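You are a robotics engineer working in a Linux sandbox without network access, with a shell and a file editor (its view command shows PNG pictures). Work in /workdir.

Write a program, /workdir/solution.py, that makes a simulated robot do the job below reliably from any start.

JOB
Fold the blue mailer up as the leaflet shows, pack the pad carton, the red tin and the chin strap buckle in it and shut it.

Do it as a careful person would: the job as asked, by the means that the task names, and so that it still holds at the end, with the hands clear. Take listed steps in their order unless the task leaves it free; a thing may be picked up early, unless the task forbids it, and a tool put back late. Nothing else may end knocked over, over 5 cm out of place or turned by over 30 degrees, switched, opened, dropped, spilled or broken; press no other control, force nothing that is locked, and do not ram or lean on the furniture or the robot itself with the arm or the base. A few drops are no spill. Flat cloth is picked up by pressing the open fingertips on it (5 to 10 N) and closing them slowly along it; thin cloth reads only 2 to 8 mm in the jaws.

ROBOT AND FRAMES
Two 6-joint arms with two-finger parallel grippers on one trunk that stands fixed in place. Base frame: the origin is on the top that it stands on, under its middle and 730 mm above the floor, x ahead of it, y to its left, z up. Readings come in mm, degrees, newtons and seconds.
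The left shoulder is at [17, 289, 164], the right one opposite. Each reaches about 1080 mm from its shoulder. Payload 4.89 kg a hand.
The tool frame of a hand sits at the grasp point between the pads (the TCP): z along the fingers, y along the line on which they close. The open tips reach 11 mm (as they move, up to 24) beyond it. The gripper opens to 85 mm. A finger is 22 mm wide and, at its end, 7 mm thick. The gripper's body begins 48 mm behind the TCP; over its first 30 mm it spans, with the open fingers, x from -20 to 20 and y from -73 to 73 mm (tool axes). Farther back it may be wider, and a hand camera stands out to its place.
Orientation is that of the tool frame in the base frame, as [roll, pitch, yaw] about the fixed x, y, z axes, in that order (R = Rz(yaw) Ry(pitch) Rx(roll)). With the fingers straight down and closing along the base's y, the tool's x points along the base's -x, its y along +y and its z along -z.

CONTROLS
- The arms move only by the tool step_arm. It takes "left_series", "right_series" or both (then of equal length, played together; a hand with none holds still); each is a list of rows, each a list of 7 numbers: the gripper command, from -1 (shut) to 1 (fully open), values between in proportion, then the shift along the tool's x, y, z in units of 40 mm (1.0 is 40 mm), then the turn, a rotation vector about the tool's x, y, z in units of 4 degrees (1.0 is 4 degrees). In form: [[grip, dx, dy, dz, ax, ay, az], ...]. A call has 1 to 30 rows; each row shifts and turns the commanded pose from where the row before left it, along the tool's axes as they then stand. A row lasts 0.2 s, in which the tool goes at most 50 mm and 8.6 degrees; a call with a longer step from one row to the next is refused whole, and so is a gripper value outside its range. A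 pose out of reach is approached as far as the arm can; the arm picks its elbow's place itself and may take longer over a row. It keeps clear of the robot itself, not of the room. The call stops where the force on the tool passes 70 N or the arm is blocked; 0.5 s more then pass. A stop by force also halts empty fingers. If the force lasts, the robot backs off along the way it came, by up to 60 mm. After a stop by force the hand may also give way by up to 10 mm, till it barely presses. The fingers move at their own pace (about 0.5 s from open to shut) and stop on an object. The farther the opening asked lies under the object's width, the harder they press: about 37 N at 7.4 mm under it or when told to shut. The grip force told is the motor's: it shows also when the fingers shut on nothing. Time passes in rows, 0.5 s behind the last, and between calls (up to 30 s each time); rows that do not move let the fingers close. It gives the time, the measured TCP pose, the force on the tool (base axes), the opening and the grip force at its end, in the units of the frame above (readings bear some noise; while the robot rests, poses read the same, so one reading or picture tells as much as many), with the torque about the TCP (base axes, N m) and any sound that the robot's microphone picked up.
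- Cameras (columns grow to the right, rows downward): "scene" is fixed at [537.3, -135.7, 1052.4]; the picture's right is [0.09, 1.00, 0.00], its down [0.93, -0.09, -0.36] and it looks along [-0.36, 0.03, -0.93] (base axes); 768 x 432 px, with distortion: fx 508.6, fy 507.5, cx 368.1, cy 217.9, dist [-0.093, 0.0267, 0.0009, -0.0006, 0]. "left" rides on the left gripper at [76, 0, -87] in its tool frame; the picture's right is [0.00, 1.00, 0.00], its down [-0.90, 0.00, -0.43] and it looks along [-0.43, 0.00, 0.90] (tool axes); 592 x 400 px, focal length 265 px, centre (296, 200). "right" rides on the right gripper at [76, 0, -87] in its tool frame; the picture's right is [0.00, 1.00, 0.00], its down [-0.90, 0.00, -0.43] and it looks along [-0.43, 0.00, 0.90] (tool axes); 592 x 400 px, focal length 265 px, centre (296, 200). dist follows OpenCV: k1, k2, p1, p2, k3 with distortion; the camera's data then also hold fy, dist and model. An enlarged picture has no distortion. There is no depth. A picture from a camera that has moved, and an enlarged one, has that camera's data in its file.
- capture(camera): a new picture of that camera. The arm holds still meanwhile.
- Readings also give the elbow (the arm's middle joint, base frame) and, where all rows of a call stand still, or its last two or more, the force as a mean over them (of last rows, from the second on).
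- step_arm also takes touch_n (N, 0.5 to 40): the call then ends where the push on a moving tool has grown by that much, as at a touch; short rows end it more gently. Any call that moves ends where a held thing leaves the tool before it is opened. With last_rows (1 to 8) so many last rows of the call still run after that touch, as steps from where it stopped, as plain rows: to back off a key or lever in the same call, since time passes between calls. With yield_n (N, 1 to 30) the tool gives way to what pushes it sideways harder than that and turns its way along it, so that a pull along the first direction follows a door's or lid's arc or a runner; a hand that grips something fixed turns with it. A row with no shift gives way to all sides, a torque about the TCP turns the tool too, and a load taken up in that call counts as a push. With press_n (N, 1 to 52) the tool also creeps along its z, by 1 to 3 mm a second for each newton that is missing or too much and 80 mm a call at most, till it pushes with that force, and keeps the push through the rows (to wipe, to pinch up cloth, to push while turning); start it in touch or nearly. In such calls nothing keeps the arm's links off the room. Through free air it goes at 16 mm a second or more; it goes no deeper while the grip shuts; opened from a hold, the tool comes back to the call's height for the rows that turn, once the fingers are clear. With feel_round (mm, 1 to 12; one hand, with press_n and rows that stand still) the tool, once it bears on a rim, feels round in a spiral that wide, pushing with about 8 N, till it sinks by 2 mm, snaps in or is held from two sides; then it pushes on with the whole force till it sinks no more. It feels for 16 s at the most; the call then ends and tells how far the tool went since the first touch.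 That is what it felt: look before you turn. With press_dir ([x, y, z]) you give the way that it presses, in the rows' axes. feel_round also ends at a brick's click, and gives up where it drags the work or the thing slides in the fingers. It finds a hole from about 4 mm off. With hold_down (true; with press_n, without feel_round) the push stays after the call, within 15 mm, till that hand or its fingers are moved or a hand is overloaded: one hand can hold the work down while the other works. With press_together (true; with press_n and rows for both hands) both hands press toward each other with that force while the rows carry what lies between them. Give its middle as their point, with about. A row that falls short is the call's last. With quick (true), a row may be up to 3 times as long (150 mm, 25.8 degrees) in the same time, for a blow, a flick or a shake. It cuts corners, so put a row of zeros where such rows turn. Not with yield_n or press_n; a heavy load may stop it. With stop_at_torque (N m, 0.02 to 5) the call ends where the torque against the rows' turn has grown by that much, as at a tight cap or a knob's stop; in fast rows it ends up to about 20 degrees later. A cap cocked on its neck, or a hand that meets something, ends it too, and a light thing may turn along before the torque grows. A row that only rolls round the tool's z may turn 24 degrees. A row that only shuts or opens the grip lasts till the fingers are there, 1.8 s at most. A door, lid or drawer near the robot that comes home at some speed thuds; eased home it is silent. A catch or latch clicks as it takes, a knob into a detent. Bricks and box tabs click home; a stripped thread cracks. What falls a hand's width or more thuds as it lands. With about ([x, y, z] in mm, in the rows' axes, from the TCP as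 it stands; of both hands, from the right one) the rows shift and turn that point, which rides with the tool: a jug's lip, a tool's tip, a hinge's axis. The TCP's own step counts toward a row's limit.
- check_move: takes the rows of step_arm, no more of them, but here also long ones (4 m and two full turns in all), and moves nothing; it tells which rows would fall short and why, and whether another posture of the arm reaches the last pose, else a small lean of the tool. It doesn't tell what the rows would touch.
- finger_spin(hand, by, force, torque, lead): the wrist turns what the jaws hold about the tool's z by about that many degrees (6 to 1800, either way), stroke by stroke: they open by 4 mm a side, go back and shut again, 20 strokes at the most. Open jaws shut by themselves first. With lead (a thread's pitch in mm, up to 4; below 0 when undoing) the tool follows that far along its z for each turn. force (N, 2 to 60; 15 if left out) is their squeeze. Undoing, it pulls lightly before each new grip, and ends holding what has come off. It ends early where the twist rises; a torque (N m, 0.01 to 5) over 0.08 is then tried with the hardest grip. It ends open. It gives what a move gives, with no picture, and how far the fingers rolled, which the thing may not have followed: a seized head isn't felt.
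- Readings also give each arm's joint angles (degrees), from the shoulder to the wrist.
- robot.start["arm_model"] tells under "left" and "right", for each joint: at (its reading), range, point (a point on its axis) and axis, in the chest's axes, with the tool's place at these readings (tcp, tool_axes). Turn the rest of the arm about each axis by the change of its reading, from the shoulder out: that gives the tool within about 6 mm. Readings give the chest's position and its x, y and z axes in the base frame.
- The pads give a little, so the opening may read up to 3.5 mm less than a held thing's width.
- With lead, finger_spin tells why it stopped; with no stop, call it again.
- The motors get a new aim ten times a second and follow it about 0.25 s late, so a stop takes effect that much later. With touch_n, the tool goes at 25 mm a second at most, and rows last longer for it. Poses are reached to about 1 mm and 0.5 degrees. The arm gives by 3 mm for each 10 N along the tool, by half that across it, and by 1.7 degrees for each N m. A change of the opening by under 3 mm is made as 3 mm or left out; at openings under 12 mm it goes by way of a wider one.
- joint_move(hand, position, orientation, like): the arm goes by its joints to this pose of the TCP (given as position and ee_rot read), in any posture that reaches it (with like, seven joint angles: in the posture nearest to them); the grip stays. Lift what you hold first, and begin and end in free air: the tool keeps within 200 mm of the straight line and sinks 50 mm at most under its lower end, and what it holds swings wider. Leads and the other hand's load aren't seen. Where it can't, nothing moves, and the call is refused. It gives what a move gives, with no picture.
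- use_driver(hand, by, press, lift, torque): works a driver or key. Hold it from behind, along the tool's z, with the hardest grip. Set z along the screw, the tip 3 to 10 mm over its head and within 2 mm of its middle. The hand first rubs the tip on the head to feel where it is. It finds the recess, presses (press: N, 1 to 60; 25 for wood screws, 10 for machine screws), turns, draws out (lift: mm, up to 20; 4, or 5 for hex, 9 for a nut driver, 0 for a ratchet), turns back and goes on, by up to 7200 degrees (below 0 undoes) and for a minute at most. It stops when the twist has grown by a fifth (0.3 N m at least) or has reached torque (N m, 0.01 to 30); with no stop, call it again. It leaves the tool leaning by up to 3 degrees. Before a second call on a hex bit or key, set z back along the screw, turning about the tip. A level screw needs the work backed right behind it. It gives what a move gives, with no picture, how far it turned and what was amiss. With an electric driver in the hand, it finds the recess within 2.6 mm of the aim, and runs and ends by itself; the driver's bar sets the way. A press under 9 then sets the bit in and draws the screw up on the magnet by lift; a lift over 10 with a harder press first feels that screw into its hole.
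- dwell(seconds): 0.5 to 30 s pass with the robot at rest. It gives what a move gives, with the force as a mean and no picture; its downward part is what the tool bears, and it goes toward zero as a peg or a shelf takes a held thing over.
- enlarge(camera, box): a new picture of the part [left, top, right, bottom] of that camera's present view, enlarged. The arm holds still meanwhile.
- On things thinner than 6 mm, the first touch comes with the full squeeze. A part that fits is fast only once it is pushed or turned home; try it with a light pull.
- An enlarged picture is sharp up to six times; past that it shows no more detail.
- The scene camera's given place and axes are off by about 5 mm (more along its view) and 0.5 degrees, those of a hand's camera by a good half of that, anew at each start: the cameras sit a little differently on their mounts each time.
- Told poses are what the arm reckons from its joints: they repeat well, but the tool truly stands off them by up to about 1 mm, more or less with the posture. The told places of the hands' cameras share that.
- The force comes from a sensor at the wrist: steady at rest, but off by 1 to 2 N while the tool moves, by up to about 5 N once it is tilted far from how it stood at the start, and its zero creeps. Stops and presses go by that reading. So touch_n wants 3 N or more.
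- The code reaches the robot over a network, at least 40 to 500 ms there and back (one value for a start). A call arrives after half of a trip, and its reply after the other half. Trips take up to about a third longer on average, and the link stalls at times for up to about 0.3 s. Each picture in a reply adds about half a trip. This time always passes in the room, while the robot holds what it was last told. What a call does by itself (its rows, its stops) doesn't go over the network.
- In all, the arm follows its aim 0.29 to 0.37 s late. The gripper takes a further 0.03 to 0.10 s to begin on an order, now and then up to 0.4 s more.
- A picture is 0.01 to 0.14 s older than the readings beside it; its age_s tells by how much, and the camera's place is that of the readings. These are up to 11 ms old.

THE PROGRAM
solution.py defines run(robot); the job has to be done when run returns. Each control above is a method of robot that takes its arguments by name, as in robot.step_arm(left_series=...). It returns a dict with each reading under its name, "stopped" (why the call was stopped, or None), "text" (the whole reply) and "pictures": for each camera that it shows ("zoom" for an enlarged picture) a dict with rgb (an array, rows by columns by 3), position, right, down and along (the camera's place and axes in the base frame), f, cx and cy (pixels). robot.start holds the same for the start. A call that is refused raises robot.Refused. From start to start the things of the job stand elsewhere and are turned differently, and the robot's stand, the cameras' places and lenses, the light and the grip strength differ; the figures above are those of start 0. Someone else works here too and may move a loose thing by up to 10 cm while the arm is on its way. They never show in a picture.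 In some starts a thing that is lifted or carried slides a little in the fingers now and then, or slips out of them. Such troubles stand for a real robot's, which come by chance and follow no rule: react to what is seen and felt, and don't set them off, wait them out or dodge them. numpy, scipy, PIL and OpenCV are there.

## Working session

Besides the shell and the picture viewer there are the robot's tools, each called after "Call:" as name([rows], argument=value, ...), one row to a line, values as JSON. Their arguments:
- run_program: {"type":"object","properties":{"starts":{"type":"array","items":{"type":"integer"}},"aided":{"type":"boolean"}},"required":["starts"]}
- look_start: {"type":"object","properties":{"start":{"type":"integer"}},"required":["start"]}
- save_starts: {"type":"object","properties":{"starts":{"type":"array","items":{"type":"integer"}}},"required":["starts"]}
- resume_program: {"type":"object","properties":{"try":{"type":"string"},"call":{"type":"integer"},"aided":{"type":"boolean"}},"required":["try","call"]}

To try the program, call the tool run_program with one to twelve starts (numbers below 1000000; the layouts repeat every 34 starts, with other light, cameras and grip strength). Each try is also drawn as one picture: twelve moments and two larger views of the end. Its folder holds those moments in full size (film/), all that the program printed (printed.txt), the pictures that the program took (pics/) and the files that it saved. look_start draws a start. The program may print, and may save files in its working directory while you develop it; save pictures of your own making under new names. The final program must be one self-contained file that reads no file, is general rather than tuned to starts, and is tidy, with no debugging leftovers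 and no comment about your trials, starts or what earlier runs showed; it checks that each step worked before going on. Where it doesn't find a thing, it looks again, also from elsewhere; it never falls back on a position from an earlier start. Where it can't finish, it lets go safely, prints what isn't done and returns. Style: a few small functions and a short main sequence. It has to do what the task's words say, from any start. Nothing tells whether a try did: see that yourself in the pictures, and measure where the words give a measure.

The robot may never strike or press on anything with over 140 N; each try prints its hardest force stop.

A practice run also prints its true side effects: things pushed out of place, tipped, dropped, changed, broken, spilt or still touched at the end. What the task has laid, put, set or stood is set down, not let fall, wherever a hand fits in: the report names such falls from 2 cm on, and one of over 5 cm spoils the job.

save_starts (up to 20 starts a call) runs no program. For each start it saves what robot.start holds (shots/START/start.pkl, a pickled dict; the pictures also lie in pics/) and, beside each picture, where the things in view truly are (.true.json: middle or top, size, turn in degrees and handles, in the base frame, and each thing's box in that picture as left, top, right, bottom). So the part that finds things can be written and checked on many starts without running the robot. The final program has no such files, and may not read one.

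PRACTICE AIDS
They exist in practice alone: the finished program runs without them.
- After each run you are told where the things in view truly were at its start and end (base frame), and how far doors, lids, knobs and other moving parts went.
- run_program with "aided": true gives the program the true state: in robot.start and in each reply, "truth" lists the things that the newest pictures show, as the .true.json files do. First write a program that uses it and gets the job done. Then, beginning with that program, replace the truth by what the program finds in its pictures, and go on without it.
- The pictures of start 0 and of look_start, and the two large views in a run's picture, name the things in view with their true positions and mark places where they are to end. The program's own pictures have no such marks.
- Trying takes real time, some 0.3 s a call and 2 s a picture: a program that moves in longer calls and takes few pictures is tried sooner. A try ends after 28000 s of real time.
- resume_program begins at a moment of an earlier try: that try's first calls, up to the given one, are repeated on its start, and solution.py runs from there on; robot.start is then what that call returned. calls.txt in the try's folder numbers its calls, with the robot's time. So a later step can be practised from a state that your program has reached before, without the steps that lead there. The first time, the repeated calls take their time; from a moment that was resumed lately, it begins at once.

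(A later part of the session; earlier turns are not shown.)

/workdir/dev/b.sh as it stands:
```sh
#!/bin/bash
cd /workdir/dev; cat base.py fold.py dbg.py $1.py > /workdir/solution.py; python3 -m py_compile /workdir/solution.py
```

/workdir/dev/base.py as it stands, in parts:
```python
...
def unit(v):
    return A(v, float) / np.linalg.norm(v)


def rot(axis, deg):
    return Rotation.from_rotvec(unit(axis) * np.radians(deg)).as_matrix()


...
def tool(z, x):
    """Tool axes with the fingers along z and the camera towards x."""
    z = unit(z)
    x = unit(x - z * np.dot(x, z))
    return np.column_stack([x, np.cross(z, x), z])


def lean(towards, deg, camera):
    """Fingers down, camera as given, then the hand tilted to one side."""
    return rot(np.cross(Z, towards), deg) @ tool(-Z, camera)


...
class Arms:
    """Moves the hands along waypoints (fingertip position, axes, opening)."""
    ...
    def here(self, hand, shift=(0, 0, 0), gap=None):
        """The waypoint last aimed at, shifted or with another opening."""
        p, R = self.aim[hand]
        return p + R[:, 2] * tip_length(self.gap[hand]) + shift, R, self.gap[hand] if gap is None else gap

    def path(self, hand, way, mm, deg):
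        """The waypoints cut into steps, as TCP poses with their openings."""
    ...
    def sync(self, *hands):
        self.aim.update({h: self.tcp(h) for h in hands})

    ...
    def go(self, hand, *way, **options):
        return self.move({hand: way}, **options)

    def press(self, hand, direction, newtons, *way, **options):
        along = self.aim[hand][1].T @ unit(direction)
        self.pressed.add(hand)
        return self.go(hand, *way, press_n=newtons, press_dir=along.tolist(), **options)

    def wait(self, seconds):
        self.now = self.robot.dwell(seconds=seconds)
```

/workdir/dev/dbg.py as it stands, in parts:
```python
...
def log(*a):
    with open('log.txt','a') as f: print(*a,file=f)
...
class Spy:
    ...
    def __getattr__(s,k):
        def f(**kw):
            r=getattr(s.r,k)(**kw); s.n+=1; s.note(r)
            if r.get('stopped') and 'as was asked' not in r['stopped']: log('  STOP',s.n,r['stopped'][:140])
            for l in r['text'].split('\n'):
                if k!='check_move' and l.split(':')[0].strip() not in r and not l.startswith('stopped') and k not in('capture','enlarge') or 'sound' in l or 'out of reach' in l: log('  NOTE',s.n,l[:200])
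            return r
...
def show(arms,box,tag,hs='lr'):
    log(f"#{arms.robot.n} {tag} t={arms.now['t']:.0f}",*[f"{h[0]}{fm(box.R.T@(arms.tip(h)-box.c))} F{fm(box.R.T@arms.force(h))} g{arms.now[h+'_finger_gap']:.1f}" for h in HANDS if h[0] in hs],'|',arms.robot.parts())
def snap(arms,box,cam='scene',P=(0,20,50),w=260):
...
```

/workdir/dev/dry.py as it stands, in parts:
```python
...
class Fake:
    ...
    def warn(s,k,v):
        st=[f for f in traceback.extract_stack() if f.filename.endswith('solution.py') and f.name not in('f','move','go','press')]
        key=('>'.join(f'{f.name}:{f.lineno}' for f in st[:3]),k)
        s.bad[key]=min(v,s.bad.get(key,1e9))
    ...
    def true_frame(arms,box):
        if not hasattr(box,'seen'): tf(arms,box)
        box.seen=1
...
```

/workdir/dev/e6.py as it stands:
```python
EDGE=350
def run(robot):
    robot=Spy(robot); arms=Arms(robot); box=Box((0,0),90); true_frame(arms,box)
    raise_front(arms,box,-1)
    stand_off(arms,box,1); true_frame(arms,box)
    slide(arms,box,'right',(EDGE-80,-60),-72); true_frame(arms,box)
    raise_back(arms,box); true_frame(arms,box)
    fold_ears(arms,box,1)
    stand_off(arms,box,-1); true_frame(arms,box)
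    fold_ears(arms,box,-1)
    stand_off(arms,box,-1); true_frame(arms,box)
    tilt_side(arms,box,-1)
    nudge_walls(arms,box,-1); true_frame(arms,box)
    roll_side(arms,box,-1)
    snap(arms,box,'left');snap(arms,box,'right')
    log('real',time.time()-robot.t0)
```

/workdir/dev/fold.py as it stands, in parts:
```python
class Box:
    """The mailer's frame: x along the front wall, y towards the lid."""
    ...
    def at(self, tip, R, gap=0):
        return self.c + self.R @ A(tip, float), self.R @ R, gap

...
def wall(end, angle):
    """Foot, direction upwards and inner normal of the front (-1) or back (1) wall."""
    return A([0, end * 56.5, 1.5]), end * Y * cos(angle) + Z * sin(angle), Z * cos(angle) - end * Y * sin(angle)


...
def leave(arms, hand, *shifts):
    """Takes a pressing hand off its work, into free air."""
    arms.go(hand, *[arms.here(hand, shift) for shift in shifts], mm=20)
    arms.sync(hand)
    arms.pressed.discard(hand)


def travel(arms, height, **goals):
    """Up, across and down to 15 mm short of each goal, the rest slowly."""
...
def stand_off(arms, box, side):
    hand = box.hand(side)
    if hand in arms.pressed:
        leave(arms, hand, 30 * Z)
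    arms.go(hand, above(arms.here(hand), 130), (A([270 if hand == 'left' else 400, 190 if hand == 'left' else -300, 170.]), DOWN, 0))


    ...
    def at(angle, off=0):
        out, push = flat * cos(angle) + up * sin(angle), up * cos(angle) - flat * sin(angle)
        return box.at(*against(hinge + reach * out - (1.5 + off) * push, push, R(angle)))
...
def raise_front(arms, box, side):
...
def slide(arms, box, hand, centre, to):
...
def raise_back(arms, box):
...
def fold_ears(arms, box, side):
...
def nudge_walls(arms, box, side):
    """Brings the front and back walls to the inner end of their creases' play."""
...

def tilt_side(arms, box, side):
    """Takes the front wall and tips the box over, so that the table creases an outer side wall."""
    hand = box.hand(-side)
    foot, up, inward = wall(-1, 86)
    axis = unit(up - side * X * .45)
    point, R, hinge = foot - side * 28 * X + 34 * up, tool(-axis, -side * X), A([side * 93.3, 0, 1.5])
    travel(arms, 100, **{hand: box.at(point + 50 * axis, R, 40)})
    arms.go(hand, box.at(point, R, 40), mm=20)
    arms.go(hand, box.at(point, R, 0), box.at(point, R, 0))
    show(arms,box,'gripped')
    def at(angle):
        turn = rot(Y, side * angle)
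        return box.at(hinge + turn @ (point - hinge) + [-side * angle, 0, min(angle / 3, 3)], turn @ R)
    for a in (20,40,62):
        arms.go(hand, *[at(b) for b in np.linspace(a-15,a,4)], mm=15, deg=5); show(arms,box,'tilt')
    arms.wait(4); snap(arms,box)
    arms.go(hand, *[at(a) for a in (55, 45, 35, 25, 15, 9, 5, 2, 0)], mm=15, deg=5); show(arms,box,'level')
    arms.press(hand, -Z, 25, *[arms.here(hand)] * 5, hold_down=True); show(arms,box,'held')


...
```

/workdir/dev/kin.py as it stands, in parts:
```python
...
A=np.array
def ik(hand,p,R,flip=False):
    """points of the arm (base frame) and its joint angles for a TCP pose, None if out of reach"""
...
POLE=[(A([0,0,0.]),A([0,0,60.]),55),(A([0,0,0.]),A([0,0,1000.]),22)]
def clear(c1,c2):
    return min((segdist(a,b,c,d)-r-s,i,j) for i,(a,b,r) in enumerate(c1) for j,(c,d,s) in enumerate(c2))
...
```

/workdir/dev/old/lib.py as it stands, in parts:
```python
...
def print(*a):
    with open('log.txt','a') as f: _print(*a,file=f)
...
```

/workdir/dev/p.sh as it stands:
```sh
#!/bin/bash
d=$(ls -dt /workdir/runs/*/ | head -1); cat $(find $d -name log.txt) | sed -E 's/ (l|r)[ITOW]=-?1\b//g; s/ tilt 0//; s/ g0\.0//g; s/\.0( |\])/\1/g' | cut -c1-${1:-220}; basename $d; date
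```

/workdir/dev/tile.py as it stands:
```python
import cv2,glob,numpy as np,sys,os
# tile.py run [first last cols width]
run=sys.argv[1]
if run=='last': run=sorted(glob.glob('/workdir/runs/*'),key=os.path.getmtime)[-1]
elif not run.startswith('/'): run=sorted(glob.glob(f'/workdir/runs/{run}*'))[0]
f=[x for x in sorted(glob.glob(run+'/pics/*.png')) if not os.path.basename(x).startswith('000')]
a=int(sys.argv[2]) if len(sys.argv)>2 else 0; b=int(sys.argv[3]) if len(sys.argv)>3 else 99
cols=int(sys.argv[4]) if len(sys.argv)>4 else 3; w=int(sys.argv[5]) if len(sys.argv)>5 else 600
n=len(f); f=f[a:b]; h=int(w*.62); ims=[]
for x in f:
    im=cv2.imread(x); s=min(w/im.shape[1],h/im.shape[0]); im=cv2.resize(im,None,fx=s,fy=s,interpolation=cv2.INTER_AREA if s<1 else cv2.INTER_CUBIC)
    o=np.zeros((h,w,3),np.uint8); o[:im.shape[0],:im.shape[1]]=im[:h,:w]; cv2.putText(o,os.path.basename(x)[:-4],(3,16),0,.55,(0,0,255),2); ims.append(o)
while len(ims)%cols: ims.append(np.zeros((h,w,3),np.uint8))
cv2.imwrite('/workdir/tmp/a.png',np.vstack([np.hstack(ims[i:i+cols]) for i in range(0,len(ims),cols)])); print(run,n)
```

```bash
cd /workdir && dev/p.sh 260 | sed 's/ rBE=82 rFE=84//'
```

```text
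#8 edge t=18 l[35 14.3 4.6] F[3.1 7.8 46.1] r[-27.7 -130.2 1.3] F[-2.5 -14 -0.6] | M[175 -87 2] 60 F=1
#13 pry t=27 l[35 14.3 4.6] F[2.9 8.5 46.4] r[-27.2 -79.6 62.7] F[-4.1 -5 10.2] | M[174 -87 2] 60 F=79
#21 top t=46 l[64.9 38.3 4.7] F[1.2 7.9 34.5] r[-39.5 -16.8 28.3] F[-1.6 -6.9 8.3] | M[173 -87 2] 59 F=146 lFE=-27 rFE=-27
#22 back t=48 l[64.9 38.3 4.7] F[1.3 7.7 34.6] r[-40.4 -87.9 40.1] F[0.4 -0.3 -1.5] | M[173 -87 2] 59 F=85 lFE=-12 rFE=-12
#29 gripped t=63 l[287.6 59.8 169.9] F[0.5 0.4 0.1] r[-30.5 -59 31] F[-1 0.2 -0.2] g2.7 | M[173 -87 2] 59 F=85 lFE=-12 rFE=-12
#31 turned t=72 l[-238.1 77.2 169.9] F[-0.2 -0.8 0] r[-29.4 -59.5 30.5] F[0.3 0.1 -0.5] g2.7 | M[270 -62 2] -72 F=85 lFE=-12 rFE=-12
#37 under t=92 l[-49.6 -21.6 4.6] F[-6.2 -4.3 36.2] r[41.5 117.5 -24.4] F[-5 1.7 -6] | M[270 -63 2] -72 F=80 lFE=-12
#39 back 90 t=99 l[-49.5 -21.6 4.6] F[-6.7 -4.4 36.1] r[5.7 67.6 46.9] F[1.6 3.5 -4.5] | M[270 -63 2] -72 B=86 F=80 lFE=-12
#40 back off t=102 l[-49.4 -21.5 4.6] F[-6.4 -4.1 35.5] r[-38.9 106.7 18.3] F[-2.8 2.4 -5.5] | M[270 -63 2] -72 B=40 F=80 lFE=-12
#46 top t=120 l[-189.2 0.6 4] F[-5.4 -6 42.9] r[-39.2 21.4 29.2] F[-1 10.3 9.7] | M[269 -64 2] -73 B=149 F=80 lBE=-30 lFE=-12 rBE=-30
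#47 back t=123 l[-189.1 0.6 4] F[-5.3 -6.2 42.8] r[-39 84.9 36.8] F[-0.7 1 -3.7] | M[269 -64 2] -73 B=85 lBE=-12 lFE=-12 rBE=-12
#48 back off t=125 l[-189.2 0.7 4] F[-6.3 -5.5 43.3] r[220.7 135.3 47] F[-0.5 1 -3.5] | M[269 -64 2] -73 lBE=-12 lFE=-12 rBE=-12
#57 top t=147 l[-44.7 -7.7 4.5] F[-8.4 -4.5 45] r[63.1 -30.8 39.9] F[1.6 0.2 -0.8] | M[269 -64 2] -73 B=85 F=76 lBE=-12 lFE=-12 rBE=-12 rFE=145
#58 back t=150 l[-44.6 -7.7 4.5] F[-8.3 -4.2 44.9] r[115.3 -29.4 39.5] F[0.4 1.1 -1] | M[269 -64 2] -73 B=85 F=76 lBE=-12 lFE=-12 rBE=-12 rFE=84
#59 ear off t=151 l[-44.6 -7.6 4.5] F[-7.8 -3.9 44.6] r[126.5 -29.4 98.5] F[-0 -0.1 -1.5] | M[269 -64 2] -73 B=85 F=76 lBE=-12 lFE=-12 rFE=84
#64 top t=167 l[-44.3 -7.4 4.6] F[-6.6 -3.4 44.4] r[63.9 29.7 40.4] F[0.8 -0.6 -0.4] | M[269 -65 2] -73 B=78 F=76 lBE=-12 lFE=-12 rBE=142 rFE=84
#65 back t=170 l[-44.2 -7.4 4.6] F[-6.2 -3.9 44] r[112.7 27.7 40.4] F[-0.9 0.5 -0.3] | M[270 -65 2] -73 B=77 F=76 lBE=-12 lFE=-12 rBE=83 rFE=84
#66 ear off t=171 l[-44.2 -7.4 4.6] F[-6.1 -2.6 44.4] r[126.6 14.1 96.8] F[-0.9 1.6 -2.3] | M[270 -65 2] -73 B=77 F=76 lBE=-12 lFE=-12 rBE=83 rFE=84
#76 top t=198 l[-62.4 -30.3 39.9] F[-0.9 -0.1 -0.5] r[45.1 -6.6 5] F[-1 -7.8 45.5] | M[270 -64 2] -73 B=77 F=76 lBE=-12 lFE=144 rBE=83 rFE=84
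#77 back t=201 l[-115.8 -29.1 39.5] F[-0.5 0.1 -0.3] r[45.1 -6.5 5] F[-0.9 -7.7 45.3] | M[270 -64 2] -73 B=77 F=76 lBE=-12 lFE=84 rBE=83 rFE=84
#78 ear off t=202 l[-127.1 -29 98.9] F[-1.3 0.1 -1] r[45 -6.5 5] F[-0.6 -7.2 44.8] | M[270 -64 2] -73 B=77 F=76 lBE=-12 lFE=84 rBE=83 rFE=84
#83 top t=219 l[-62.9 29.5 40.4] F[-1.8 -1.1 -0.4] r[44.9 -5.7 5] F[-0.1 -6.6 45.2] | M[271 -64 2] -72 B=78 F=76 lBE=143 lFE=84 rBE=83 rFE=84
#84 back t=221 l[-111.8 26.5 41.1] F[-0.9 -1.7 -0.1] r[45 -5.6 5] F[0.1 -6.9 45.3] | M[271 -64 2] -72 B=76 F=76 lBE=83 lFE=84 rBE=83 rFE=84
#85 ear off t=223 l[-126.9 14.7 97.1] F[-1.5 -1.2 -1.7] r[45 -5.6 5] F[0.4 -6.3 45.1] | M[271 -64 2] -72 B=76 F=76 lBE=83 lFE=84 rBE=83 rFE=84
#91 gripped t=231 l[-242.1 77 170.6] F[-0.9 -0.4 -0.9] r[27.3 -59.1 34.6] F[-0 0.9 -1.4] g2.7 | M[270 -64 2] -72 B=75 F=86 lBE=83 lFE=84 rBE=83 rFE=84
#92 tilt t=233 l[-242.1 76.9 170.6] F[-0.9 -0.4 -0.5] r[28.8 -59.3 78] F[0.5 0.3 -1] g2.7 | M[275 -77 38] -72 tilt 20 B=75 F=86 lBE=83 lFE=84 rBE=83 rFE=84
#93 tilt t=234 l[-242.2 76.9 170.6] F[-1.3 0.1 -0.7] r[17.3 -59 108.8] F[-0.3 -0.7 0] g2.7 | M[276 -80 66] -72 tilt 40 B=75 F=86 lBE=83 lFE=84 rBE=83 rFE=84
#94 tilt t=236 l[-242.2 76.9 170.6] F[-0.8 0.1 -0.7] r[-5.3 -59.4 127.9] F[0.7 -1.2 -0.2] g2.7 | M[274 -75 88] -72 tilt 62 B=75 F=85 lBE=82 lFE=84 lO=58 rBE=83 rFE=84
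#96 snap M[274 -75 88] -72 tilt 62 B=75 F=85 lBE=82 lFE=84 lO=58 rBE=83 rFE=84
#97 level t=245 l[-242.1 77 170.6] F[-1.2 0.1 -0.7] r[27.7 -59.2 35.1] F[-0.5 1 -1.6] g2.7 | M[270 -64 2] -72 B=75 F=86 lBE=82 lFE=83 rBE=83 rFE=84
#98 held t=246 l[-242.2 77 170.6] F[-0.9 -0.2 -0.9] r[27.8 -58.4 34.4] F[1.3 -5.3 24.2] g3.3 | M[270 -64 2] -72 B=75 F=86 lBE=82 lFE=83 rBE=83 rFE=84
#101 nudge t=253 l[-128.7 72.3 128.4] F[-1.1 0.1 -0.8] r[27.6 -58.4 34.1] F[2.9 -2.8 22.6] g2.7 | M[271 -64 2] -72 B=89 F=86 lBE=82 lFE=83 rBE=83 rFE=84
#102 nudged t=254 l[-128.6 95.4 184] F[0 -0.9 -1.1] r[27.7 -58.3 34] F[0.9 -3.4 23.6] g2.7 | M[271 -64 2] -72 B=86 F=86 lFE=83 rBE=83 rFE=84
#105 raise f28 t=263 l[-213.5 0.2 42.2] F[-1.4 -0.5 -0.9] | M[271 -64 2] -72 B=86 F=86 lBE=82 lFE=83 lO=30 rBE=83 rFE=84
#106 raise f27 t=265 l[-192.8 -0.7 73.9] F[-1.5 -0.5 -0.1] | M[271 -64 2] -72 B=86 F=86 lBE=82 lFE=83 lI=2 lO=43 lT=2 rBE=83 rFE=84
#107 raise f26 t=266 l[-166.1 -0.4 95.2] F[-1.7 -1.2 -0.7] | M[271 -64 2] -72 B=85 F=86 lBE=84 lFE=84 lI=4 lO=56 lT=5 rBE=83 rFE=84
#108 raise f27 t=268 l[-134.1 -0.5 107.7] F[-1.9 -0.6 -0.9] | M[271 -64 2] -72 B=84 F=86 lBE=86 lFE=87 lI=5 lO=71 lT=6 rBE=83 rFE=84
#109 raise f27 t=269 l[-106.6 0.1 109] F[-1.8 -1.1 -0.8] | M[271 -64 2] -72 B=84 F=86 lBE=89 lFE=89 lI=5 lO=85 lT=6 rBE=83 rFE=84
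#110 raise f28 t=270 l[-107.9 -0.5 79.2] F[-1.7 -0.7 0.1] | M[271 -64 2] -72 B=84 F=86 lBE=89 lFE=89 lI=3 lO=87 lT=4 rBE=83 rFE=84
#111 raise f27 t=271 l[-100.1 0.1 78.6] F[-5.7 -1.2 1.1] | M[271 -64 2] -72 F=86 lBE=91 lFE=91 lI=6 lO=90 lT=11 rBE=83 rFE=84
#112 raise f27 t=272 l[-89.7 0.1 76.9] F[-5.2 0.1 1] | M[271 -64 2] -72 F=86 lBE=98 lFE=103 lI=10 lO=91 lT=36 rBE=83 rFE=84
#113 raise f27 t=273 l[-72.5 0.4 72.8] F[-3.3 -0.6 1.5] | M[271 -64 2] -72 B=83 F=86 lBE=95 lFE=99 lI=10 lO=91 lT=64 rBE=83 rFE=84
#114 raise f27 t=274 l[-65.8 -0.2 67.7] F[-3.6 0 5.8] | M[271 -64 2] -72 B=84 F=86 lBE=95 lFE=98 lI=8 lO=91 lT=86 rBE=83 rFE=84
#116 out f0 t=279 l[-207.5 0.2 79.2] F[0 -0.3 -0.1] g45.3 | M[271 -64 2] -72 B=84 F=86 lBE=83 lFE=84 lI=2 lO=49 lT=42 rBE=83 rFE=84
#117 in f0 t=281 l[-170.4 -0.4 76.1] F[-1.1 -0.2 -1.1] g45.3 | M[271 -64 2] -72 B=84 F=86 lBE=83 lFE=84 lI=2 lO=49 lT=42 rBE=83 rFE=84
#118 in f0 t=282 l[-129 0.2 66.4] F[-2.4 -1 2.3] g45.3 | M[271 -64 2] -72 B=83 F=86 lBE=86 lFE=86 lI=2 lO=70 lT=58 rBE=83 rFE=84
#119 in f0 t=284 l[-104.2 0 63.5] F[-2 0.1 1.9] g45.6 | M[272 -64 2] -72 B=83 F=86 lBE=89 lFE=89 lI=3 lO=88 lT=64 rBE=83 rFE=84
#120 in f0 t=285 l[-87.3 -0.2 63.4] F[-3.1 -1.2 2] g45.3 | M[272 -64 2] -72 B=83 F=86 lBE=90 lFE=90 lI=5 lO=90 lT=71 rBE=83 rFE=84
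#121 in f0 t=286 l[-76.2 -0.8 62.7] F[-2.2 -0.9 0.3] g45.3 | M[272 -64 2] -72 B=83 F=86 lBE=90 lFE=90 lI=7 lO=90 lT=74 rBE=83 rFE=84
#122 turn f0 t=288 l[-74.9 0.5 59] F[-2 0.1 1.4] g45.6 | M[272 -64 2] -72 B=83 F=86 lBE=90 lFE=90 lI=11 lO=90 lT=82 rBE=83 rFE=84
#123 turn f0 t=289 l[-73.4 0.5 52.6] F[-1.5 0.3 3.1] g45.3 | M[272 -64 2] -72 B=84 F=86 lBE=90 lFE=90 lI=20 lO=90 lT=89 rBE=83 rFE=84
#124 down f0 t=291 l[-73.2 0.3 40.3] F[-0.3 -0.9 2.3] g45.6 | M[272 -64 2] -72 B=84 F=86 lBE=90 lFE=90 lI=32 lO=90 lT=92 rBE=83 rFE=84
#125 down f1 t=292 l[-73 0.5 28.1] F[-0.1 -0.4 1.4] g45.6 | M[272 -64 2] -72 B=85 F=86 lBE=90 lFE=90 lI=41 lO=90 lT=94 rBE=83 rFE=84
  STOP 126 stopped in row 2 (left hand): the held thing left the tool; the commanded pose is now the measured one
#127 pinch f1 t=294 l[-77.9 0.1 27.6] F[-0.9 -0.5 0.5] g34.5 | M[272 -64 2] -72 B=85 F=86 lBE=90 lFE=90 lI=50 lO=90 lT=95 rBE=83 rFE=84
#128 pinch f2 t=295 l[-82.2 0 27.8] F[-0.8 -0.2 -0.6] g25.2 | M[272 -64 2] -72 B=86 F=86 lBE=90 lFE=90 lI=59 lO=90 lT=97 rBE=83 rFE=84
#129 pinch f11 t=297 l[-85.2 -0.1 28.5] F[3.2 0.4 -1.3] g20.1 | M[272 -64 2] -72 B=86 F=86 lBE=89 lFE=89 lI=71 lO=89 lT=92 rBE=83 rFE=84
#130 pinch f20 t=298 l[-86.6 0.1 28.6] F[5.7 -0.2 0] g18 | M[272 -64 2] -72 B=86 F=86 lBE=89 lFE=89 lI=82 lO=89 lT=84 rBE=83 rFE=84
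#131 pinch f8 t=300 l[-89.6 -0 29.7] F[2.8 -1.5 2.2] g11.1 | M[272 -64 2] -72 B=86 F=86 lBE=90 lFE=90 lI=107 lO=90 lT=70 rBE=83 rFE=84
#132 shut f27 t=301 l[-90.2 0.3 29.5] F[-1.9 -0.9 6.2] g9.3 | M[272 -64 2] -72 B=86 F=86 lBE=90 lFE=90 lI=110 lO=90 lT=70 rBE=83 rFE=84
#133 open f0 t=303 l[-90.4 0.1 28] F[-0.4 -0.9 0.3] g30.3 | M[272 -64 2] -72 B=86 F=86 lBE=90 lFE=90 lI=103 lO=90 lT=76 rBE=83 rFE=84
#134 off f0 t=304 l[-90.6 0 87.7] F[-1.4 -0.4 -1.2] g30.3 | M[272 -64 2] -72 F=86 lBE=90 lFE=90 lI=102 lO=90 lT=77 rBE=83 rFE=84
#135 snap M[272 -64 2] -72 F=86 lBE=90 lFE=90 lI=102 lO=90 lT=77 rBE=83 rFE=84
#136 snap M[272 -64 2] -72 F=86 lBE=90 lFE=90 lI=102 lO=90 lT=77 rBE=83 rFE=84
real 340.8891990184784
035_start0
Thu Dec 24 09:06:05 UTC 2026
```

```bash
cd /workdir && python3 dev/tile.py last 0 99 3 600; cat > dev/e7.py <<'E'
def run(robot):
    robot=Spy(robot); arms=Arms(robot); box=Box((272,-64),-72)
    arms.pressed={'right'}; arms.gap={'left':30,'right':0}
    hand='left'; side=-1
    R=tool(-Z,-Y)
    for y in (0,):
        arms.go(hand, box.at([side*88,y,90],R,0)); arms.go(hand, box.at([side*88,y,72],R,0),mm=6)
        for n in (10,20,35):
            arms.press(hand,-Z,n,*[arms.here(hand)]*8); show(arms,box,f'press {n}'); log(arms.now['text'][:100].replace('\n','|'), [k for k in arms.now if k not in robot.start])
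        arms.go(hand,arms.here(hand,30*Z)); show(arms,box,'off')
    log(arms.now['text'])
E
dev/b.sh e7
```

```text
/workdir/runs/035_start0 3
```

View /workdir/tmp/a.png

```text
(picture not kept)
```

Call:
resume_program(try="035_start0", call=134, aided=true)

```text
start 0: the program ran to its end; ended at 315 s after 6 calls; force stops 0; side effects: spares box front is still touched; picture: runs/036_start0/film.png
truly, at the start (base frame, mm): blue mailer middle [175.0, -87.0, 2.0], turned 60.0 degrees; pad carton middle [214.0, -429.0, 9.0], turned 128.0 degrees; blue mailer inside top [171.0, -85.0, 3.0], turned 60.0 degrees; red tin middle [255.0, 253.0, 9.0], turned 139.0 degrees; chin strap buckle middle [161.0, 295.0, 8.0], turned -29.0 degrees; vice screw bar middle [380.0, 428.0, 216.0], turned to -0.0 degrees (shut 0.0, open 200.0); blue mailer right inner wall middle [272.0, 81.0, 2.0], turned to 0.0 degrees (shut 90.0, open 0.0); blue mailer right front ear middle [307.0, -31.0, 2.0], turned to -0.0 degrees (shut 90.0, open 0.0); blue mailer right wall top middle [255.0, 51.0, 2.0], turned to 0.0 degrees (shut 90.0, open 0.0); vice jaw middle [380.0, 502.0, 240.0], slid to -0.0 (shut 0.0, open 80.0); blue mailer right outer wall middle [237.0, 21.0, 2.0], turned to -0.0 degrees (shut 90.0, open 0.0)
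truly, at the end (base frame, mm): blue mailer middle [272.0, -64.0, 3.0], turned -72.0 degrees; pad carton middle [214.0, -429.0, 9.0], turned 128.0 degrees; blue mailer inside top [276.0, -62.0, 4.0], turned -72.0 degrees; red tin middle [255.0, 253.0, 9.0], turned 139.0 degrees; chin strap buckle middle [161.0, 295.0, 8.0], turned -29.0 degrees; blue mailer left wall top middle [242.0, 22.0, 66.0], turned to 93.0 degrees (shut 90.0, open 0.0); blue mailer front wall middle [216.0, -82.0, 33.0], turned to 86.9 degrees (shut 90.0, open 0.0); blue mailer left lid wing middle [294.0, 54.0, 123.0], turned to 0.6 degrees (shut 90.0, open 0.0); blue mailer right front ear middle [268.0, -162.0, 33.0], turned to 84.1 degrees (shut 90.0, open 0.0); blue mailer left inner wall middle [244.0, 18.0, 35.0], turned to 86.3 degrees (shut 90.0, open 0.0); blue mailer left outer wall middle [242.0, 25.0, 35.0], turned to 89.6 degrees (shut 90.0, open 0.0); blue mailer left back ear middle [274.0, 32.0, 35.0], turned to 89.5 degrees (shut 90.0, open 0.0); blue mailer left front ear middle [211.0, 11.0, 34.0], turned to 89.5 degrees (shut 90.0, open 0.0); blue mailer lid middle [327.0, -45.0, 122.0], turned to -0.1 degrees (shut 90.0, open 0.0); blue mailer right back ear middle [331.0, -142.0, 35.0], turned to 82.9 degrees (shut 90.0, open 0.0); blue mailer right outer wall middle [311.0, -182.0, 3.0], turned to 0.4 degrees (shut 90.0, open 0.0)
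truly, parts that move: vice screw bar turns from 0 (shut) to 200 (open) degrees: -0 at the start, -0 to -0 on the way, -0 at the end; blue mailer right inner wall turns from 90 (shut) to 0 (open) degrees: 0 at the start, 0 to 0 on the way, -0 at the end; blue mailer right front ear turns from 90 (shut) to 0 (open) degrees: -0 at the start, -27 to 144.8 on the way, 84.1 at the end; blue mailer right wall top turns from 90 (shut) to 0 (open) degrees: 0 at the start, 0 to 0 on the way, 0 at the end; vice jaw slides from 0 (shut) to 80 (open) mm: -0 at the start, -0 to -0 on the way, -0 at the end; blue mailer right outer wall turns from 90 (shut) to 0 (open) degrees: -0 at the start, -0 to 0.4 on the way, 0.4 at the end; blue mailer back wall turns from 90 (shut) to 0 (open) degrees: -0 at the start, -0.1 to 149.1 on the way, 88 at the end; blue mailer right back ear turns from 90 (shut) to 0 (open) degrees: 0 at the start, -30.4 to 142.5 on the way, 82.9 at the end
```

```bash
cd /workdir && dev/p.sh 260 | sed 's/ rBE=8. rFE=84//'
```

```text
#3 press 10 t=309 l[-87.4 0.2 65.9] F[-0.7 -0.3 10.1] r[27.3 -58.4 31.2] F[0.5 -0.3 25.1] g2.7 | M[272 -64 2] -72 F=86 lBE=90 lFE=90 lI=96 lO=90 lT=83
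t: 309.4|left_position: [245.1, 19.1, 90.1]|left_ee_rot: [179.9, 0.2, -162.2]|left_contact_force: [- ['left_mean force', 'right_mean force', 'heard']
#4 press 20 t=312 l[-86.8 0.3 64.7] F[-3.1 -1.6 20.6] r[27.3 -58.4 31] F[0.7 0.7 23.9] g2.7 | M[272 -64 2] -72 B=88 F=86 lBE=90 lFE=90 lI=88 lO=90 lT=93
t: 311.7|left_position: [245.4, 18.6, 88.9]|left_ee_rot: [-180.0, 0.2, -162.2]|left_contact_force: [ ['left_mean force', 'right_mean force']
#5 press 35 t=314 l[-86.7 0.3 64.5] F[-3.9 -4.1 34.7] r[27.5 -58 30.8] F[0.5 0.6 24.6] g2.7 | M[272 -64 2] -72 B=88 F=86 lBE=90 lFE=90 lI=86 lO=90 lT=94
t: 314.1|left_position: [245.4, 18.6, 88.7]|left_ee_rot: [-179.9, 0.2, -162.2]|left_contact_force: [ ['left_mean force', 'right_mean force']
#6 off t=315 l[-87.8 0.2 80.9] F[-0.7 -0.3 0.5] r[27.4 -58.2 30.7] F[1.3 -0.7 25.7] g2.7 | M[272 -64 3] -72 tilt 1 F=87 lBE=90 lFE=90 lI=86 lO=90 lT=93
t: 315.1
left_position: [245.1, 19.4, 105.1]
left_ee_rot: [179.7, 0.0, -162.2]
left_contact_force: [-0.5, 0.6, 0.5]
left_wrist_torque: [-0.09, -0.08, 0.01]
left_finger_gap: 0.0
left_finger_force: 27.5
left_joint angles: [47.6, 1.7, 0.0, 126.3, 127.7, 90.1, 65.3]
left_elbow: [62.9, 405.9, 589]
right_position: [226.6, -118.2, 52.8]
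right_ee_rot: [-175.0, 24.5, -69.8]
right_contact_force: [-0.3, -1.5, 25.7]
right_still pressing with: 25
right_wrist_torque: [0.46, 0.22, 0.18]
right_finger_gap: 2.7
right_finger_force: 31.8
right_joint angles: [18.2, -13.8, 0.0, 156.7, 147.4, 65.4, -90]
right_elbow: [-38.1, -445.0, 577]
left joints allow a turn about the tool's z of: [240.0, -110]
chest position: [0.0, 0.1, 164]
chest axes: [[1.0, 0.0, 0.0002], [0.0, 1.0, -0.0001], [-0.0002, 0.0001, 1]]
036_start0
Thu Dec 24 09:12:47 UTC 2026
```

```bash
cd /workdir && python3 - <<'E'
s=open('dev/fold.py').read()
i=s.index('def tilt_side')
s=s[:i]+'''def take_front(arms, box, side):
    """Grips the front wall from one side; gives the grip's place and axes."""
    hand = box.hand(side)
    foot, up, inward = wall(-1, 86)
    axis = unit(up + side * X * .45)
    point, R = foot + side * 28 * X + 34 * up, tool(-axis, side * X)
    travel(arms, 100, **{hand: box.at(point + 50 * axis, R, 30)})
    arms.go(hand, box.at(point, R, 30), mm=20)
    arms.go(hand, box.at(point, R, 0), box.at(point, R, 0))
    show(arms,box,'gripped')
    return point, R


def let_go(arms, hand):
    arms.sync(hand)
    arms.pressed.discard(hand)
    arms.go(hand, *[arms.here(hand, gap=25)] * 3, arms.here(hand, -60 * arms.aim[hand][1][:, 2], 25), mm=20)


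def tilt_side(arms, box, side):
    """Takes the front wall and tips the box over, so that the table creases an outer side wall."""
    hand = box.hand(-side)
    point, R = take_front(arms, box, -side)
    hinge = A([side * 93.3, 0, 1.5])
    def at(angle):
        turn = rot(Y, side * angle)
        return box.at(hinge + turn @ (point - hinge) + [-side * angle, 0, min(angle / 3, 3)], turn @ R)
    arms.go(hand, *[at(a) for a in np.linspace(5, 62, 12)], mm=15, deg=5); show(arms,box,'tilt')
    arms.wait(3)
    arms.go(hand, *[at(a) for a in (55, 45, 35, 25, 15, 9, 5, 2, 0)], mm=15, deg=5); show(arms,box,'level')
    arms.press(hand, -Z, 15, *[arms.here(hand)] * 5, hold_down=True); show(arms,box,'held')


def raise_side(arms, box, side):
    """Stands the side flap up and creases it along the top of the wall."""
    hand = box.hand(side)
    def at(x, z, tilt=14):
        R = lean(side * X, tilt, -side * X)
        return box.at(A([side * x, 0, z]) - R[:, 0] * 11, R)
    travel(arms, 130, **{hand: at(228, 35, 8)})
    arms.go(hand, *[at(*p) for p in ((203, 45), (182, 77), (155, 98), (123, 111), (96, 112), (97, 82), (78, 79), (62, 75), (55, 69))], mm=12)
    show(arms,box,'raised')
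    arms.go(hand, at(100, 100, 8), at(180, 100, 0))


def roll_side(arms, box, side):
    """Rolls the inner wall over the ears with one finger while the other backs the outer wall."""
    hand = box.hand(side)
    S=lambda t: show(arms,box,t+f" f{arms.now[hand+'_finger_force']:.0f}",hand[0])
    def at(x, z, tilt=0, gap=45):
        R = lean(side * X, tilt, -Y)
        return box.at(A([side * x, 0, z]) - R[:, 1] * np.sign(R[0, 1]) * side * gap / 2, R, gap)
    arms.go(hand, at(230, 80)); S('out')
    arms.go(hand, at(192, 72, 12), at(150, 58, 22), at(125, 55, 22), at(97, 55, 22), mm=12); S('in')
    arms.go(hand, at(96, 52), at(96, 28), mm=4, deg=3); S('down')
    arms.go(hand, *[at(95.5, 28, 0, gap) for gap in (35, 35, 25, 25, 17, 17, 10, 10)]); S('pinch')
    arms.go(hand, arms.here(hand, gap=0)); S('shut')
    let_go(arms, hand); S('off')


def press_ridge(arms, box, side):
    hand = box.hand(side)
    R = tool(-Z, -Y)
    arms.go(hand, box.at([side * 89, 0, 90], R), box.at([side * 89, 0, 90], R))
    arms.go(hand, box.at([side * 89, 0, 72], R), mm=6)
    arms.press(hand, -Z, 18, *[arms.here(hand)] * 10); show(arms,box,'ridge')
    leave(arms, hand, 30 * Z); show(arms,box,'off')
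'''
open('dev/fold.py','w').write(s)
s=open('dev/dbg.py').read()
s=s.replace("            for l in r['text']","            if r.get('heard'): log('  HEARD',s.n,r['heard'])\n            for l in r['text']")
open('dev/dbg.py','w').write(s)
open('dev/e7.py','w').write('''def run(robot):
    robot=Spy(robot); arms=Arms(robot); box=Box((272,-64),-72)
    arms.gap={'left':0,'right':0}
    let_go(arms,'right'); stand_off(arms,box,1); true_frame(arms,box)
    tilt_side(arms,box,1); true_frame(arms,box)
    raise_side(arms,box,1)
    roll_side(arms,box,1)
    press_ridge(arms,box,1)
    let_go(arms,'left'); stand_off(arms,box,1); stand_off(arms,box,-1)
    snap(arms,box)
''')
E
dev/b.sh e7; cat dev/dry.py; cat dev/kin.py
```

```text
"""kinematic dry run: python3 dev/dry.py start [start...]"""
import sys,pickle,json,os,importlib,traceback,numpy as np
sys.path[:0]=['/workdir','/workdir/dev']; os.chdir('/workdir/tmp')
from kin import *
from scipy.spatial.transform import Rotation as Rot
E=float(os.environ.get('EDGE',350))
LIM=A([[-170,170],[-95,112],[2,164],[-66,273],[-170,170],[-175,175]])
class Fake:
    class Refused(Exception): pass
    def __init__(s,n):
        s.start=pickle.load(open(f'/workdir/shots/{n}/start.pkl','rb')); s.start['truth']=json.load(open(f'/workdir/shots/{n}/pics/000_scene.true.json'))['things']
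        s.P={h:(A(s.start[h+'_position'],float),Rot.from_euler('xyz',s.start[h+'_ee_rot'],degrees=True).as_matrix()) for h in('left','right')}
        s.g={h:85 for h in s.P}; s.t=0; s.n=0; s.bad={}; s.q={}
        x=380; s.vice=[(A([x-85,428,216.]),A([x+85,428,216.]),10),(A([x,420,216.]),A([x,500,216.]),20),(A([x-50,510,240.]),A([x+50,510,240.]),35),(A([x-110,500,150.]),A([x+400,500,150.]),25)]
        s.vice=[(a+[E-350,dy,0],b+[E-350,dy,0],r) for a,b,r in s.vice for dy in(0,-50)]
    def reply(s):
        r={'t':s.t,'stopped':None,'text':'','pictures':s.start['pictures']}; s.n+=1
        for h,(p,R) in s.P.items(): r.update({h+'_position':p,h+'_ee_rot':Rot.from_matrix(R).as_euler('xyz',degrees=True),h+'_finger_gap':s.g[h],h+'_contact_force':[0,0,0],h+'_finger_force':0})
        return r
    def warn(s,k,v):
        st=[f for f in traceback.extract_stack() if f.filename.endswith('solution.py') and f.name not in('f','move','go','press')]
        key=('>'.join(f'{f.name}:{f.lineno}' for f in st[:3]),k)
        s.bad[key]=min(v,s.bad.get(key,1e9))
    def check(s):
        C={}
        for h,(p,R) in s.P.items():
            o=ik(h,p,R)
            if o is None: s.warn(h+' unreachable',-1); continue
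            q,c=o; m=np.minimum(q-LIM[:,0],LIM[:,1]-q); m[4]=min(m[4],q[4]-12,168-q[4])
            if h in s.q and abs(q-s.q[h]).max()>40: s.warn(h+' jump',-abs(q-s.q[h]).max())
            s.q[h]=q
            if m.min()<5: s.warn(f'{h} q{m.argmin()+1}',m.min())
            hc=handcaps(p,R); C[h]=c+hc
            d=clear(c[:3],c[5:]+hc)
            if d[0]<35: s.warn(f'{h} self {d[1:]}',d[0])
            d=clear(C[h][2:],s.vice)
            if d[0]<25: s.warn(f'{h} vice {d[1:]}',d[0])
            d=clear(C[h][2:],POLE)
            if d[0]<25: s.warn(f'{h} pole {d[1:]}',d[0])
        if len(C)==2:
            d=clear(C['left'][2:],C['right'][2:])
            if d[0]<25: s.warn(f'arms {d[1:]}',d[0])
    def step_arm(s,left_series=None,right_series=None,**kw):
        S={h:v for h,v in(('left',left_series),('right',right_series)) if v}; n=max(map(len,S.values())); assert n<=30
        for i in range(n):
            for h,rows in S.items():
                r=A(rows[i]); p,R=s.P[h]
                if np.linalg.norm(r[1:4])*40>50 or np.linalg.norm(r[4:])*4>8.6: s.warn('row too long',-1)
                s.P[h]=p+R@r[1:4]*40,R@Rot.from_rotvec(r[4:]*4,degrees=True).as_matrix(); s.g[h]=(r[0]+1)*42.5
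            if i%2==0 or i==n-1: s.check()
        s.t+=n*.2+.8; return s.reply()
    def dwell(s,seconds): s.t+=seconds+.3; return s.reply()
    def capture(s,**k): return s.reply()
    enlarge=capture
if __name__=='__main__':
    import solution as S
    S.EDGE=E
    tf=S.true_frame if not os.environ.get("NOTF") else (lambda a,b:0)
    def true_frame(arms,box):
        if not hasattr(box,'seen'): tf(arms,box)
        box.seen=1
    S.true_frame=true_frame
    for n in map(int,sys.argv[1:]):
        f=Fake(n); S.run(f); print('start',n,'t',round(f.t),'calls',f.n)
        B={}
        for (w,k),v in f.bad.items():
            if v<B.get(k,(1e9,))[0]: B[k]=(v,w)
        for k,(v,w) in B.items(): print('  ',k,round(v),w)
import numpy as np
A=np.array
def ik(hand,p,R,flip=False):
    """points of the arm (base frame) and its joint angles for a TCP pose, None if out of reach"""
    s=1 if hand=='right' else -1
    b=A([60.,-420*s,164.]); w=p-R[:,2]*242; d=w-b; r=np.hypot(d[0],d[1])
    if r<135: return None
    az=np.arctan2(d[1],d[0])-s*np.arcsin(134/r)
    e=A([np.cos(az),np.sin(az),0]); n=s*A([-np.sin(az),np.cos(az),0]); up=A([0,0,1.])
    k=np.cross(n,R[:,2])*(-s); 
    if np.linalg.norm(k)<1e-6: return None
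    k=k/np.linalg.norm(k)*(-1 if flip else 1)
    w1=w-100*k; x,z=(w1-b)@e,w1[2]-164; D=np.hypot(x,z)
    c=(D*D-425**2-392.2**2)/(2*425*392.2)
    if abs(c)>1: return None
    q3=np.arccos(c); q2=np.arctan2(x,z)-np.arctan2(392.2*np.sin(q3),425+392.2*c)
    el=b+425*(np.sin(q2)*e+np.cos(q2)*up)
    q4=np.degrees(q2+q3+np.arctan2(k@up,k@e)); q4=(q4+80)%360-80
    q5=np.degrees(np.arccos(np.clip(R[:,2]@n,-1,1)))*(-1 if flip else 1)
    q6=np.degrees(np.arctan2(R[:,1]@k,-R[:,0]@k))*s
    q=A([np.degrees(az)*s,np.degrees(q2),np.degrees(q3),q4,q5,q6])
    caps=[(b-[0,0,150],b+[0,0,10],66),(b,b+150*n,62),(b+138*n,el+138*n,52),(el+150*n,el+5*n,62),(el+7*n,w1-127*n,44),
          (w1-162*n,w1-70*n,42),(w1-20*k,w1+40*k,42),(w-20*R[:,2],p-R[:,2]*105,42)]
    return q,caps
def segdist(a,b,c,d):
    t=np.linspace(0,1,12)[:,None]; P=a+(b-a)*t; v=d-c
    u=np.clip((P-c)@v/(v@v),0,1)[:,None]; return np.linalg.norm(P-c-u*v,axis=1).min()
def handcaps(p,R):
    L=lambda *x:p+R@A(x,float)
    return [(L(0,-48,-68),L(0,48,-68),20),(L(0,0,-50),L(0,0,10),16),(L(40,0,-120),L(78,0,-92),18),(L(-48,0,-130),L(-48,0,-110),20)]
POLE=[(A([0,0,0.]),A([0,0,60.]),55),(A([0,0,0.]),A([0,0,1000.]),22)]
def clear(c1,c2):
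    return min((segdist(a,b,c,d)-r-s,i,j) for i,(a,b,r) in enumerate(c1) for j,(c,d,s) in enumerate(c2))
if __name__=='__main__':
    from scipy.spatial.transform import Rotation as Rot
    np.set_printoptions(suppress=True,precision=1)
    for h,p,e,q in [('left',[287.8,118.2,171.1],[-150,.1,174.2],[10.7,-25.5,141.5,118.9,60.1,5.6]),('right',[424.4,-20.1,170.4],[150,.1,173.9],[21.2,2.4,124.3,141.6,63.7,30.7]),('left',[548.7,116.8,269.4],[180,0,180],[18.3,10,90.5,100.5,90,18.3])]:
        print(ik(h,A(p),Rot.from_euler('xyz',e,degrees=True).as_matrix())[0],q)
```

```bash
cd /workdir && python3 - <<'E'
s=open('dev/dry.py').read()
s=s.replace("            d=clear(C[h][2:],POLE)","            bx=min(min(a[0],b[0])-r for a,b,r in C[h])\n            if bx<-130: s.warn(f'{h} back',bx)\n            d=clear(C[h][2:],POLE)")
open('dev/dry.py','w').write(s)
open('dev/e6.py','w').write('''EDGE=350
def run(robot):
    robot=Spy(robot); arms=Arms(robot); box=Box((0,0),90); true_frame(arms,box)
    raise_front(arms,box,-1)
    stand_off(arms,box,1); true_frame(arms,box)
    slide(arms,box,'right',(EDGE-80,-60),-72); true_frame(arms,box)
    raise_back(arms,box); true_frame(arms,box)
    fold_ears(arms,box,1)
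    stand_off(arms,box,-1); true_frame(arms,box)
    fold_ears(arms,box,-1)
    for side in (-1,1):
        stand_off(arms,box,side); true_frame(arms,box)
        tilt_side(arms,box,side)
        if side<0: nudge_walls(arms,box,-1)
        true_frame(arms,box)
        raise_side(arms,box,side)
        roll_side(arms,box,side)
        press_ridge(arms,box,side)
        let_go(arms,box.hand(-side))
    log('real',time.time()-robot.t0)
''')
import sys; sys.path.insert(0,'dev')
from kin import *
o=ik('right',A([158,-337,30.]),np.diag([-1.,1,-1])); print(o[0],min(min(a[0],b[0])-r for a,b,r in o[1]))
E
dev/b.sh e6; python3 dev/dry.py 0; dev/b.sh e7
```

```text
start 0 t 356 calls 138
   right back -297 run:461>fold_ears:316>travel:196
   left back -296 run:469>raise_side:376>travel:196
   left vice (3, 1) 17 run:463>fold_ears:317
   left self (1, 1) 29 run:463>fold_ears:318>overfold:246
   arms (5, 4) 12 run:466>tilt_side:364Traceback (most recent call last):
  File "<stdin>", line 27, in <module>
TypeError: 'NoneType' object is not subscriptable
```

Call:
resume_program(try="036_start0", call=140, aided=true)

```text
start 0: the program ran to its end; ended at 386 s after 29 calls; force stops 0; side effects: none; picture: runs/037_start0/film.png
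truly, at the start (base frame, mm): blue mailer middle [175.0, -87.0, 2.0], turned 60.0 degrees; pad carton middle [214.0, -429.0, 9.0], turned 128.0 degrees; blue mailer inside top [171.0, -85.0, 3.0], turned 60.0 degrees; red tin middle [255.0, 253.0, 9.0], turned 139.0 degrees; chin strap buckle middle [161.0, 295.0, 8.0], turned -29.0 degrees; vice screw bar middle [380.0, 428.0, 216.0], turned to -0.0 degrees (shut 0.0, open 200.0); blue mailer right inner wall middle [272.0, 81.0, 2.0], turned to 0.0 degrees (shut 90.0, open 0.0); blue mailer right front ear middle [307.0, -31.0, 2.0], turned to -0.0 degrees (shut 90.0, open 0.0); blue mailer right wall top middle [255.0, 51.0, 2.0], turned to 0.0 degrees (shut 90.0, open 0.0); vice jaw middle [380.0, 502.0, 240.0], slid to -0.0 (shut 0.0, open 80.0); blue mailer right outer wall middle [237.0, 21.0, 2.0], turned to -0.0 degrees (shut 90.0, open 0.0)
truly, at the end (base frame, mm): blue mailer middle [270.0, -66.0, 2.0], turned -72.0 degrees; blue mailer inside top [274.0, -64.0, 3.0], turned -72.0 degrees; red tin middle [255.0, 253.0, 9.0], turned 139.0 degrees; blue mailer left lid wing middle [296.0, 53.0, 120.0], turned to 0.6 degrees (shut 90.0, open 0.0); blue mailer right lid wing middle [361.0, -147.0, 120.0], turned to -1.0 degrees (shut 90.0, open 0.0); blue mailer left wall top middle [243.0, 20.0, 64.0], turned to 92.9 degrees (shut 90.0, open 0.0); blue mailer right wall top middle [298.0, -151.0, 66.0], turned to 69.6 degrees (shut 90.0, open 0.0); blue mailer left outer wall middle [242.0, 23.0, 33.0], turned to 89.6 degrees (shut 90.0, open 0.0); blue mailer left inner wall middle [244.0, 17.0, 33.0], turned to 86.5 degrees (shut 90.0, open 0.0); blue mailer right back ear middle [329.0, -141.0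, 32.0], turned to 89.5 degrees (shut 90.0, open 0.0); blue mailer right outer wall middle [299.0, -154.0, 33.0], turned to 89.8 degrees (shut 90.0, open 0.0); blue mailer right inner wall middle [297.0, -148.0, 36.0], turned to 108.9 degrees (shut 90.0, open 0.0); blue mailer tuck flap middle [333.0, -45.0, 202.0], turned to -0.0 degrees (shut 90.0, open 0.0); blue mailer left front ear middle [211.0, 10.0, 33.0], turned to 89.5 degrees (shut 90.0, open 0.0); blue mailer right front ear middle [267.0, -162.0, 33.0], turned to 89.5 degrees (shut 90.0, open 0.0); blue mailer lid middle [329.0, -47.0, 119.0], turned to -1.1 degrees (shut 90.0, open 0.0)
truly, parts that move: vice screw bar turns from 0 (shut) to 200 (open) degrees: -0 at the start, -0 to -0 on the way, -0 at the end; blue mailer right inner wall turns from 90 (shut) to 0 (open) degrees: 0 at the start, 0 to 111.1 on the way, 108.9 at the end; blue mailer right front ear turns from 90 (shut) to 0 (open) degrees: -0 at the start, -0 to 90.2 on the way, 89.5 at the end; blue mailer right wall top turns from 90 (shut) to 0 (open) degrees: 0 at the start, 0 to 99.2 on the way, 69.6 at the end; vice jaw slides from 0 (shut) to 80 (open) mm: -0 at the start, -0 to -0 on the way, -0 at the end; blue mailer right outer wall turns from 90 (shut) to 0 (open) degrees: -0 at the start, -0 to 90.4 on the way, 89.8 at the end; blue mailer front wall turns from 90 (shut) to 0 (open) degrees: 85.6 at the start, 85.5 to 87.7 on the way, 86.8 at the end; blue mailer left wall top turns from 90 (shut) to 0 (open) degrees: 77 at the start, 77 to 94.1 on the way, 92.9 at the end
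```

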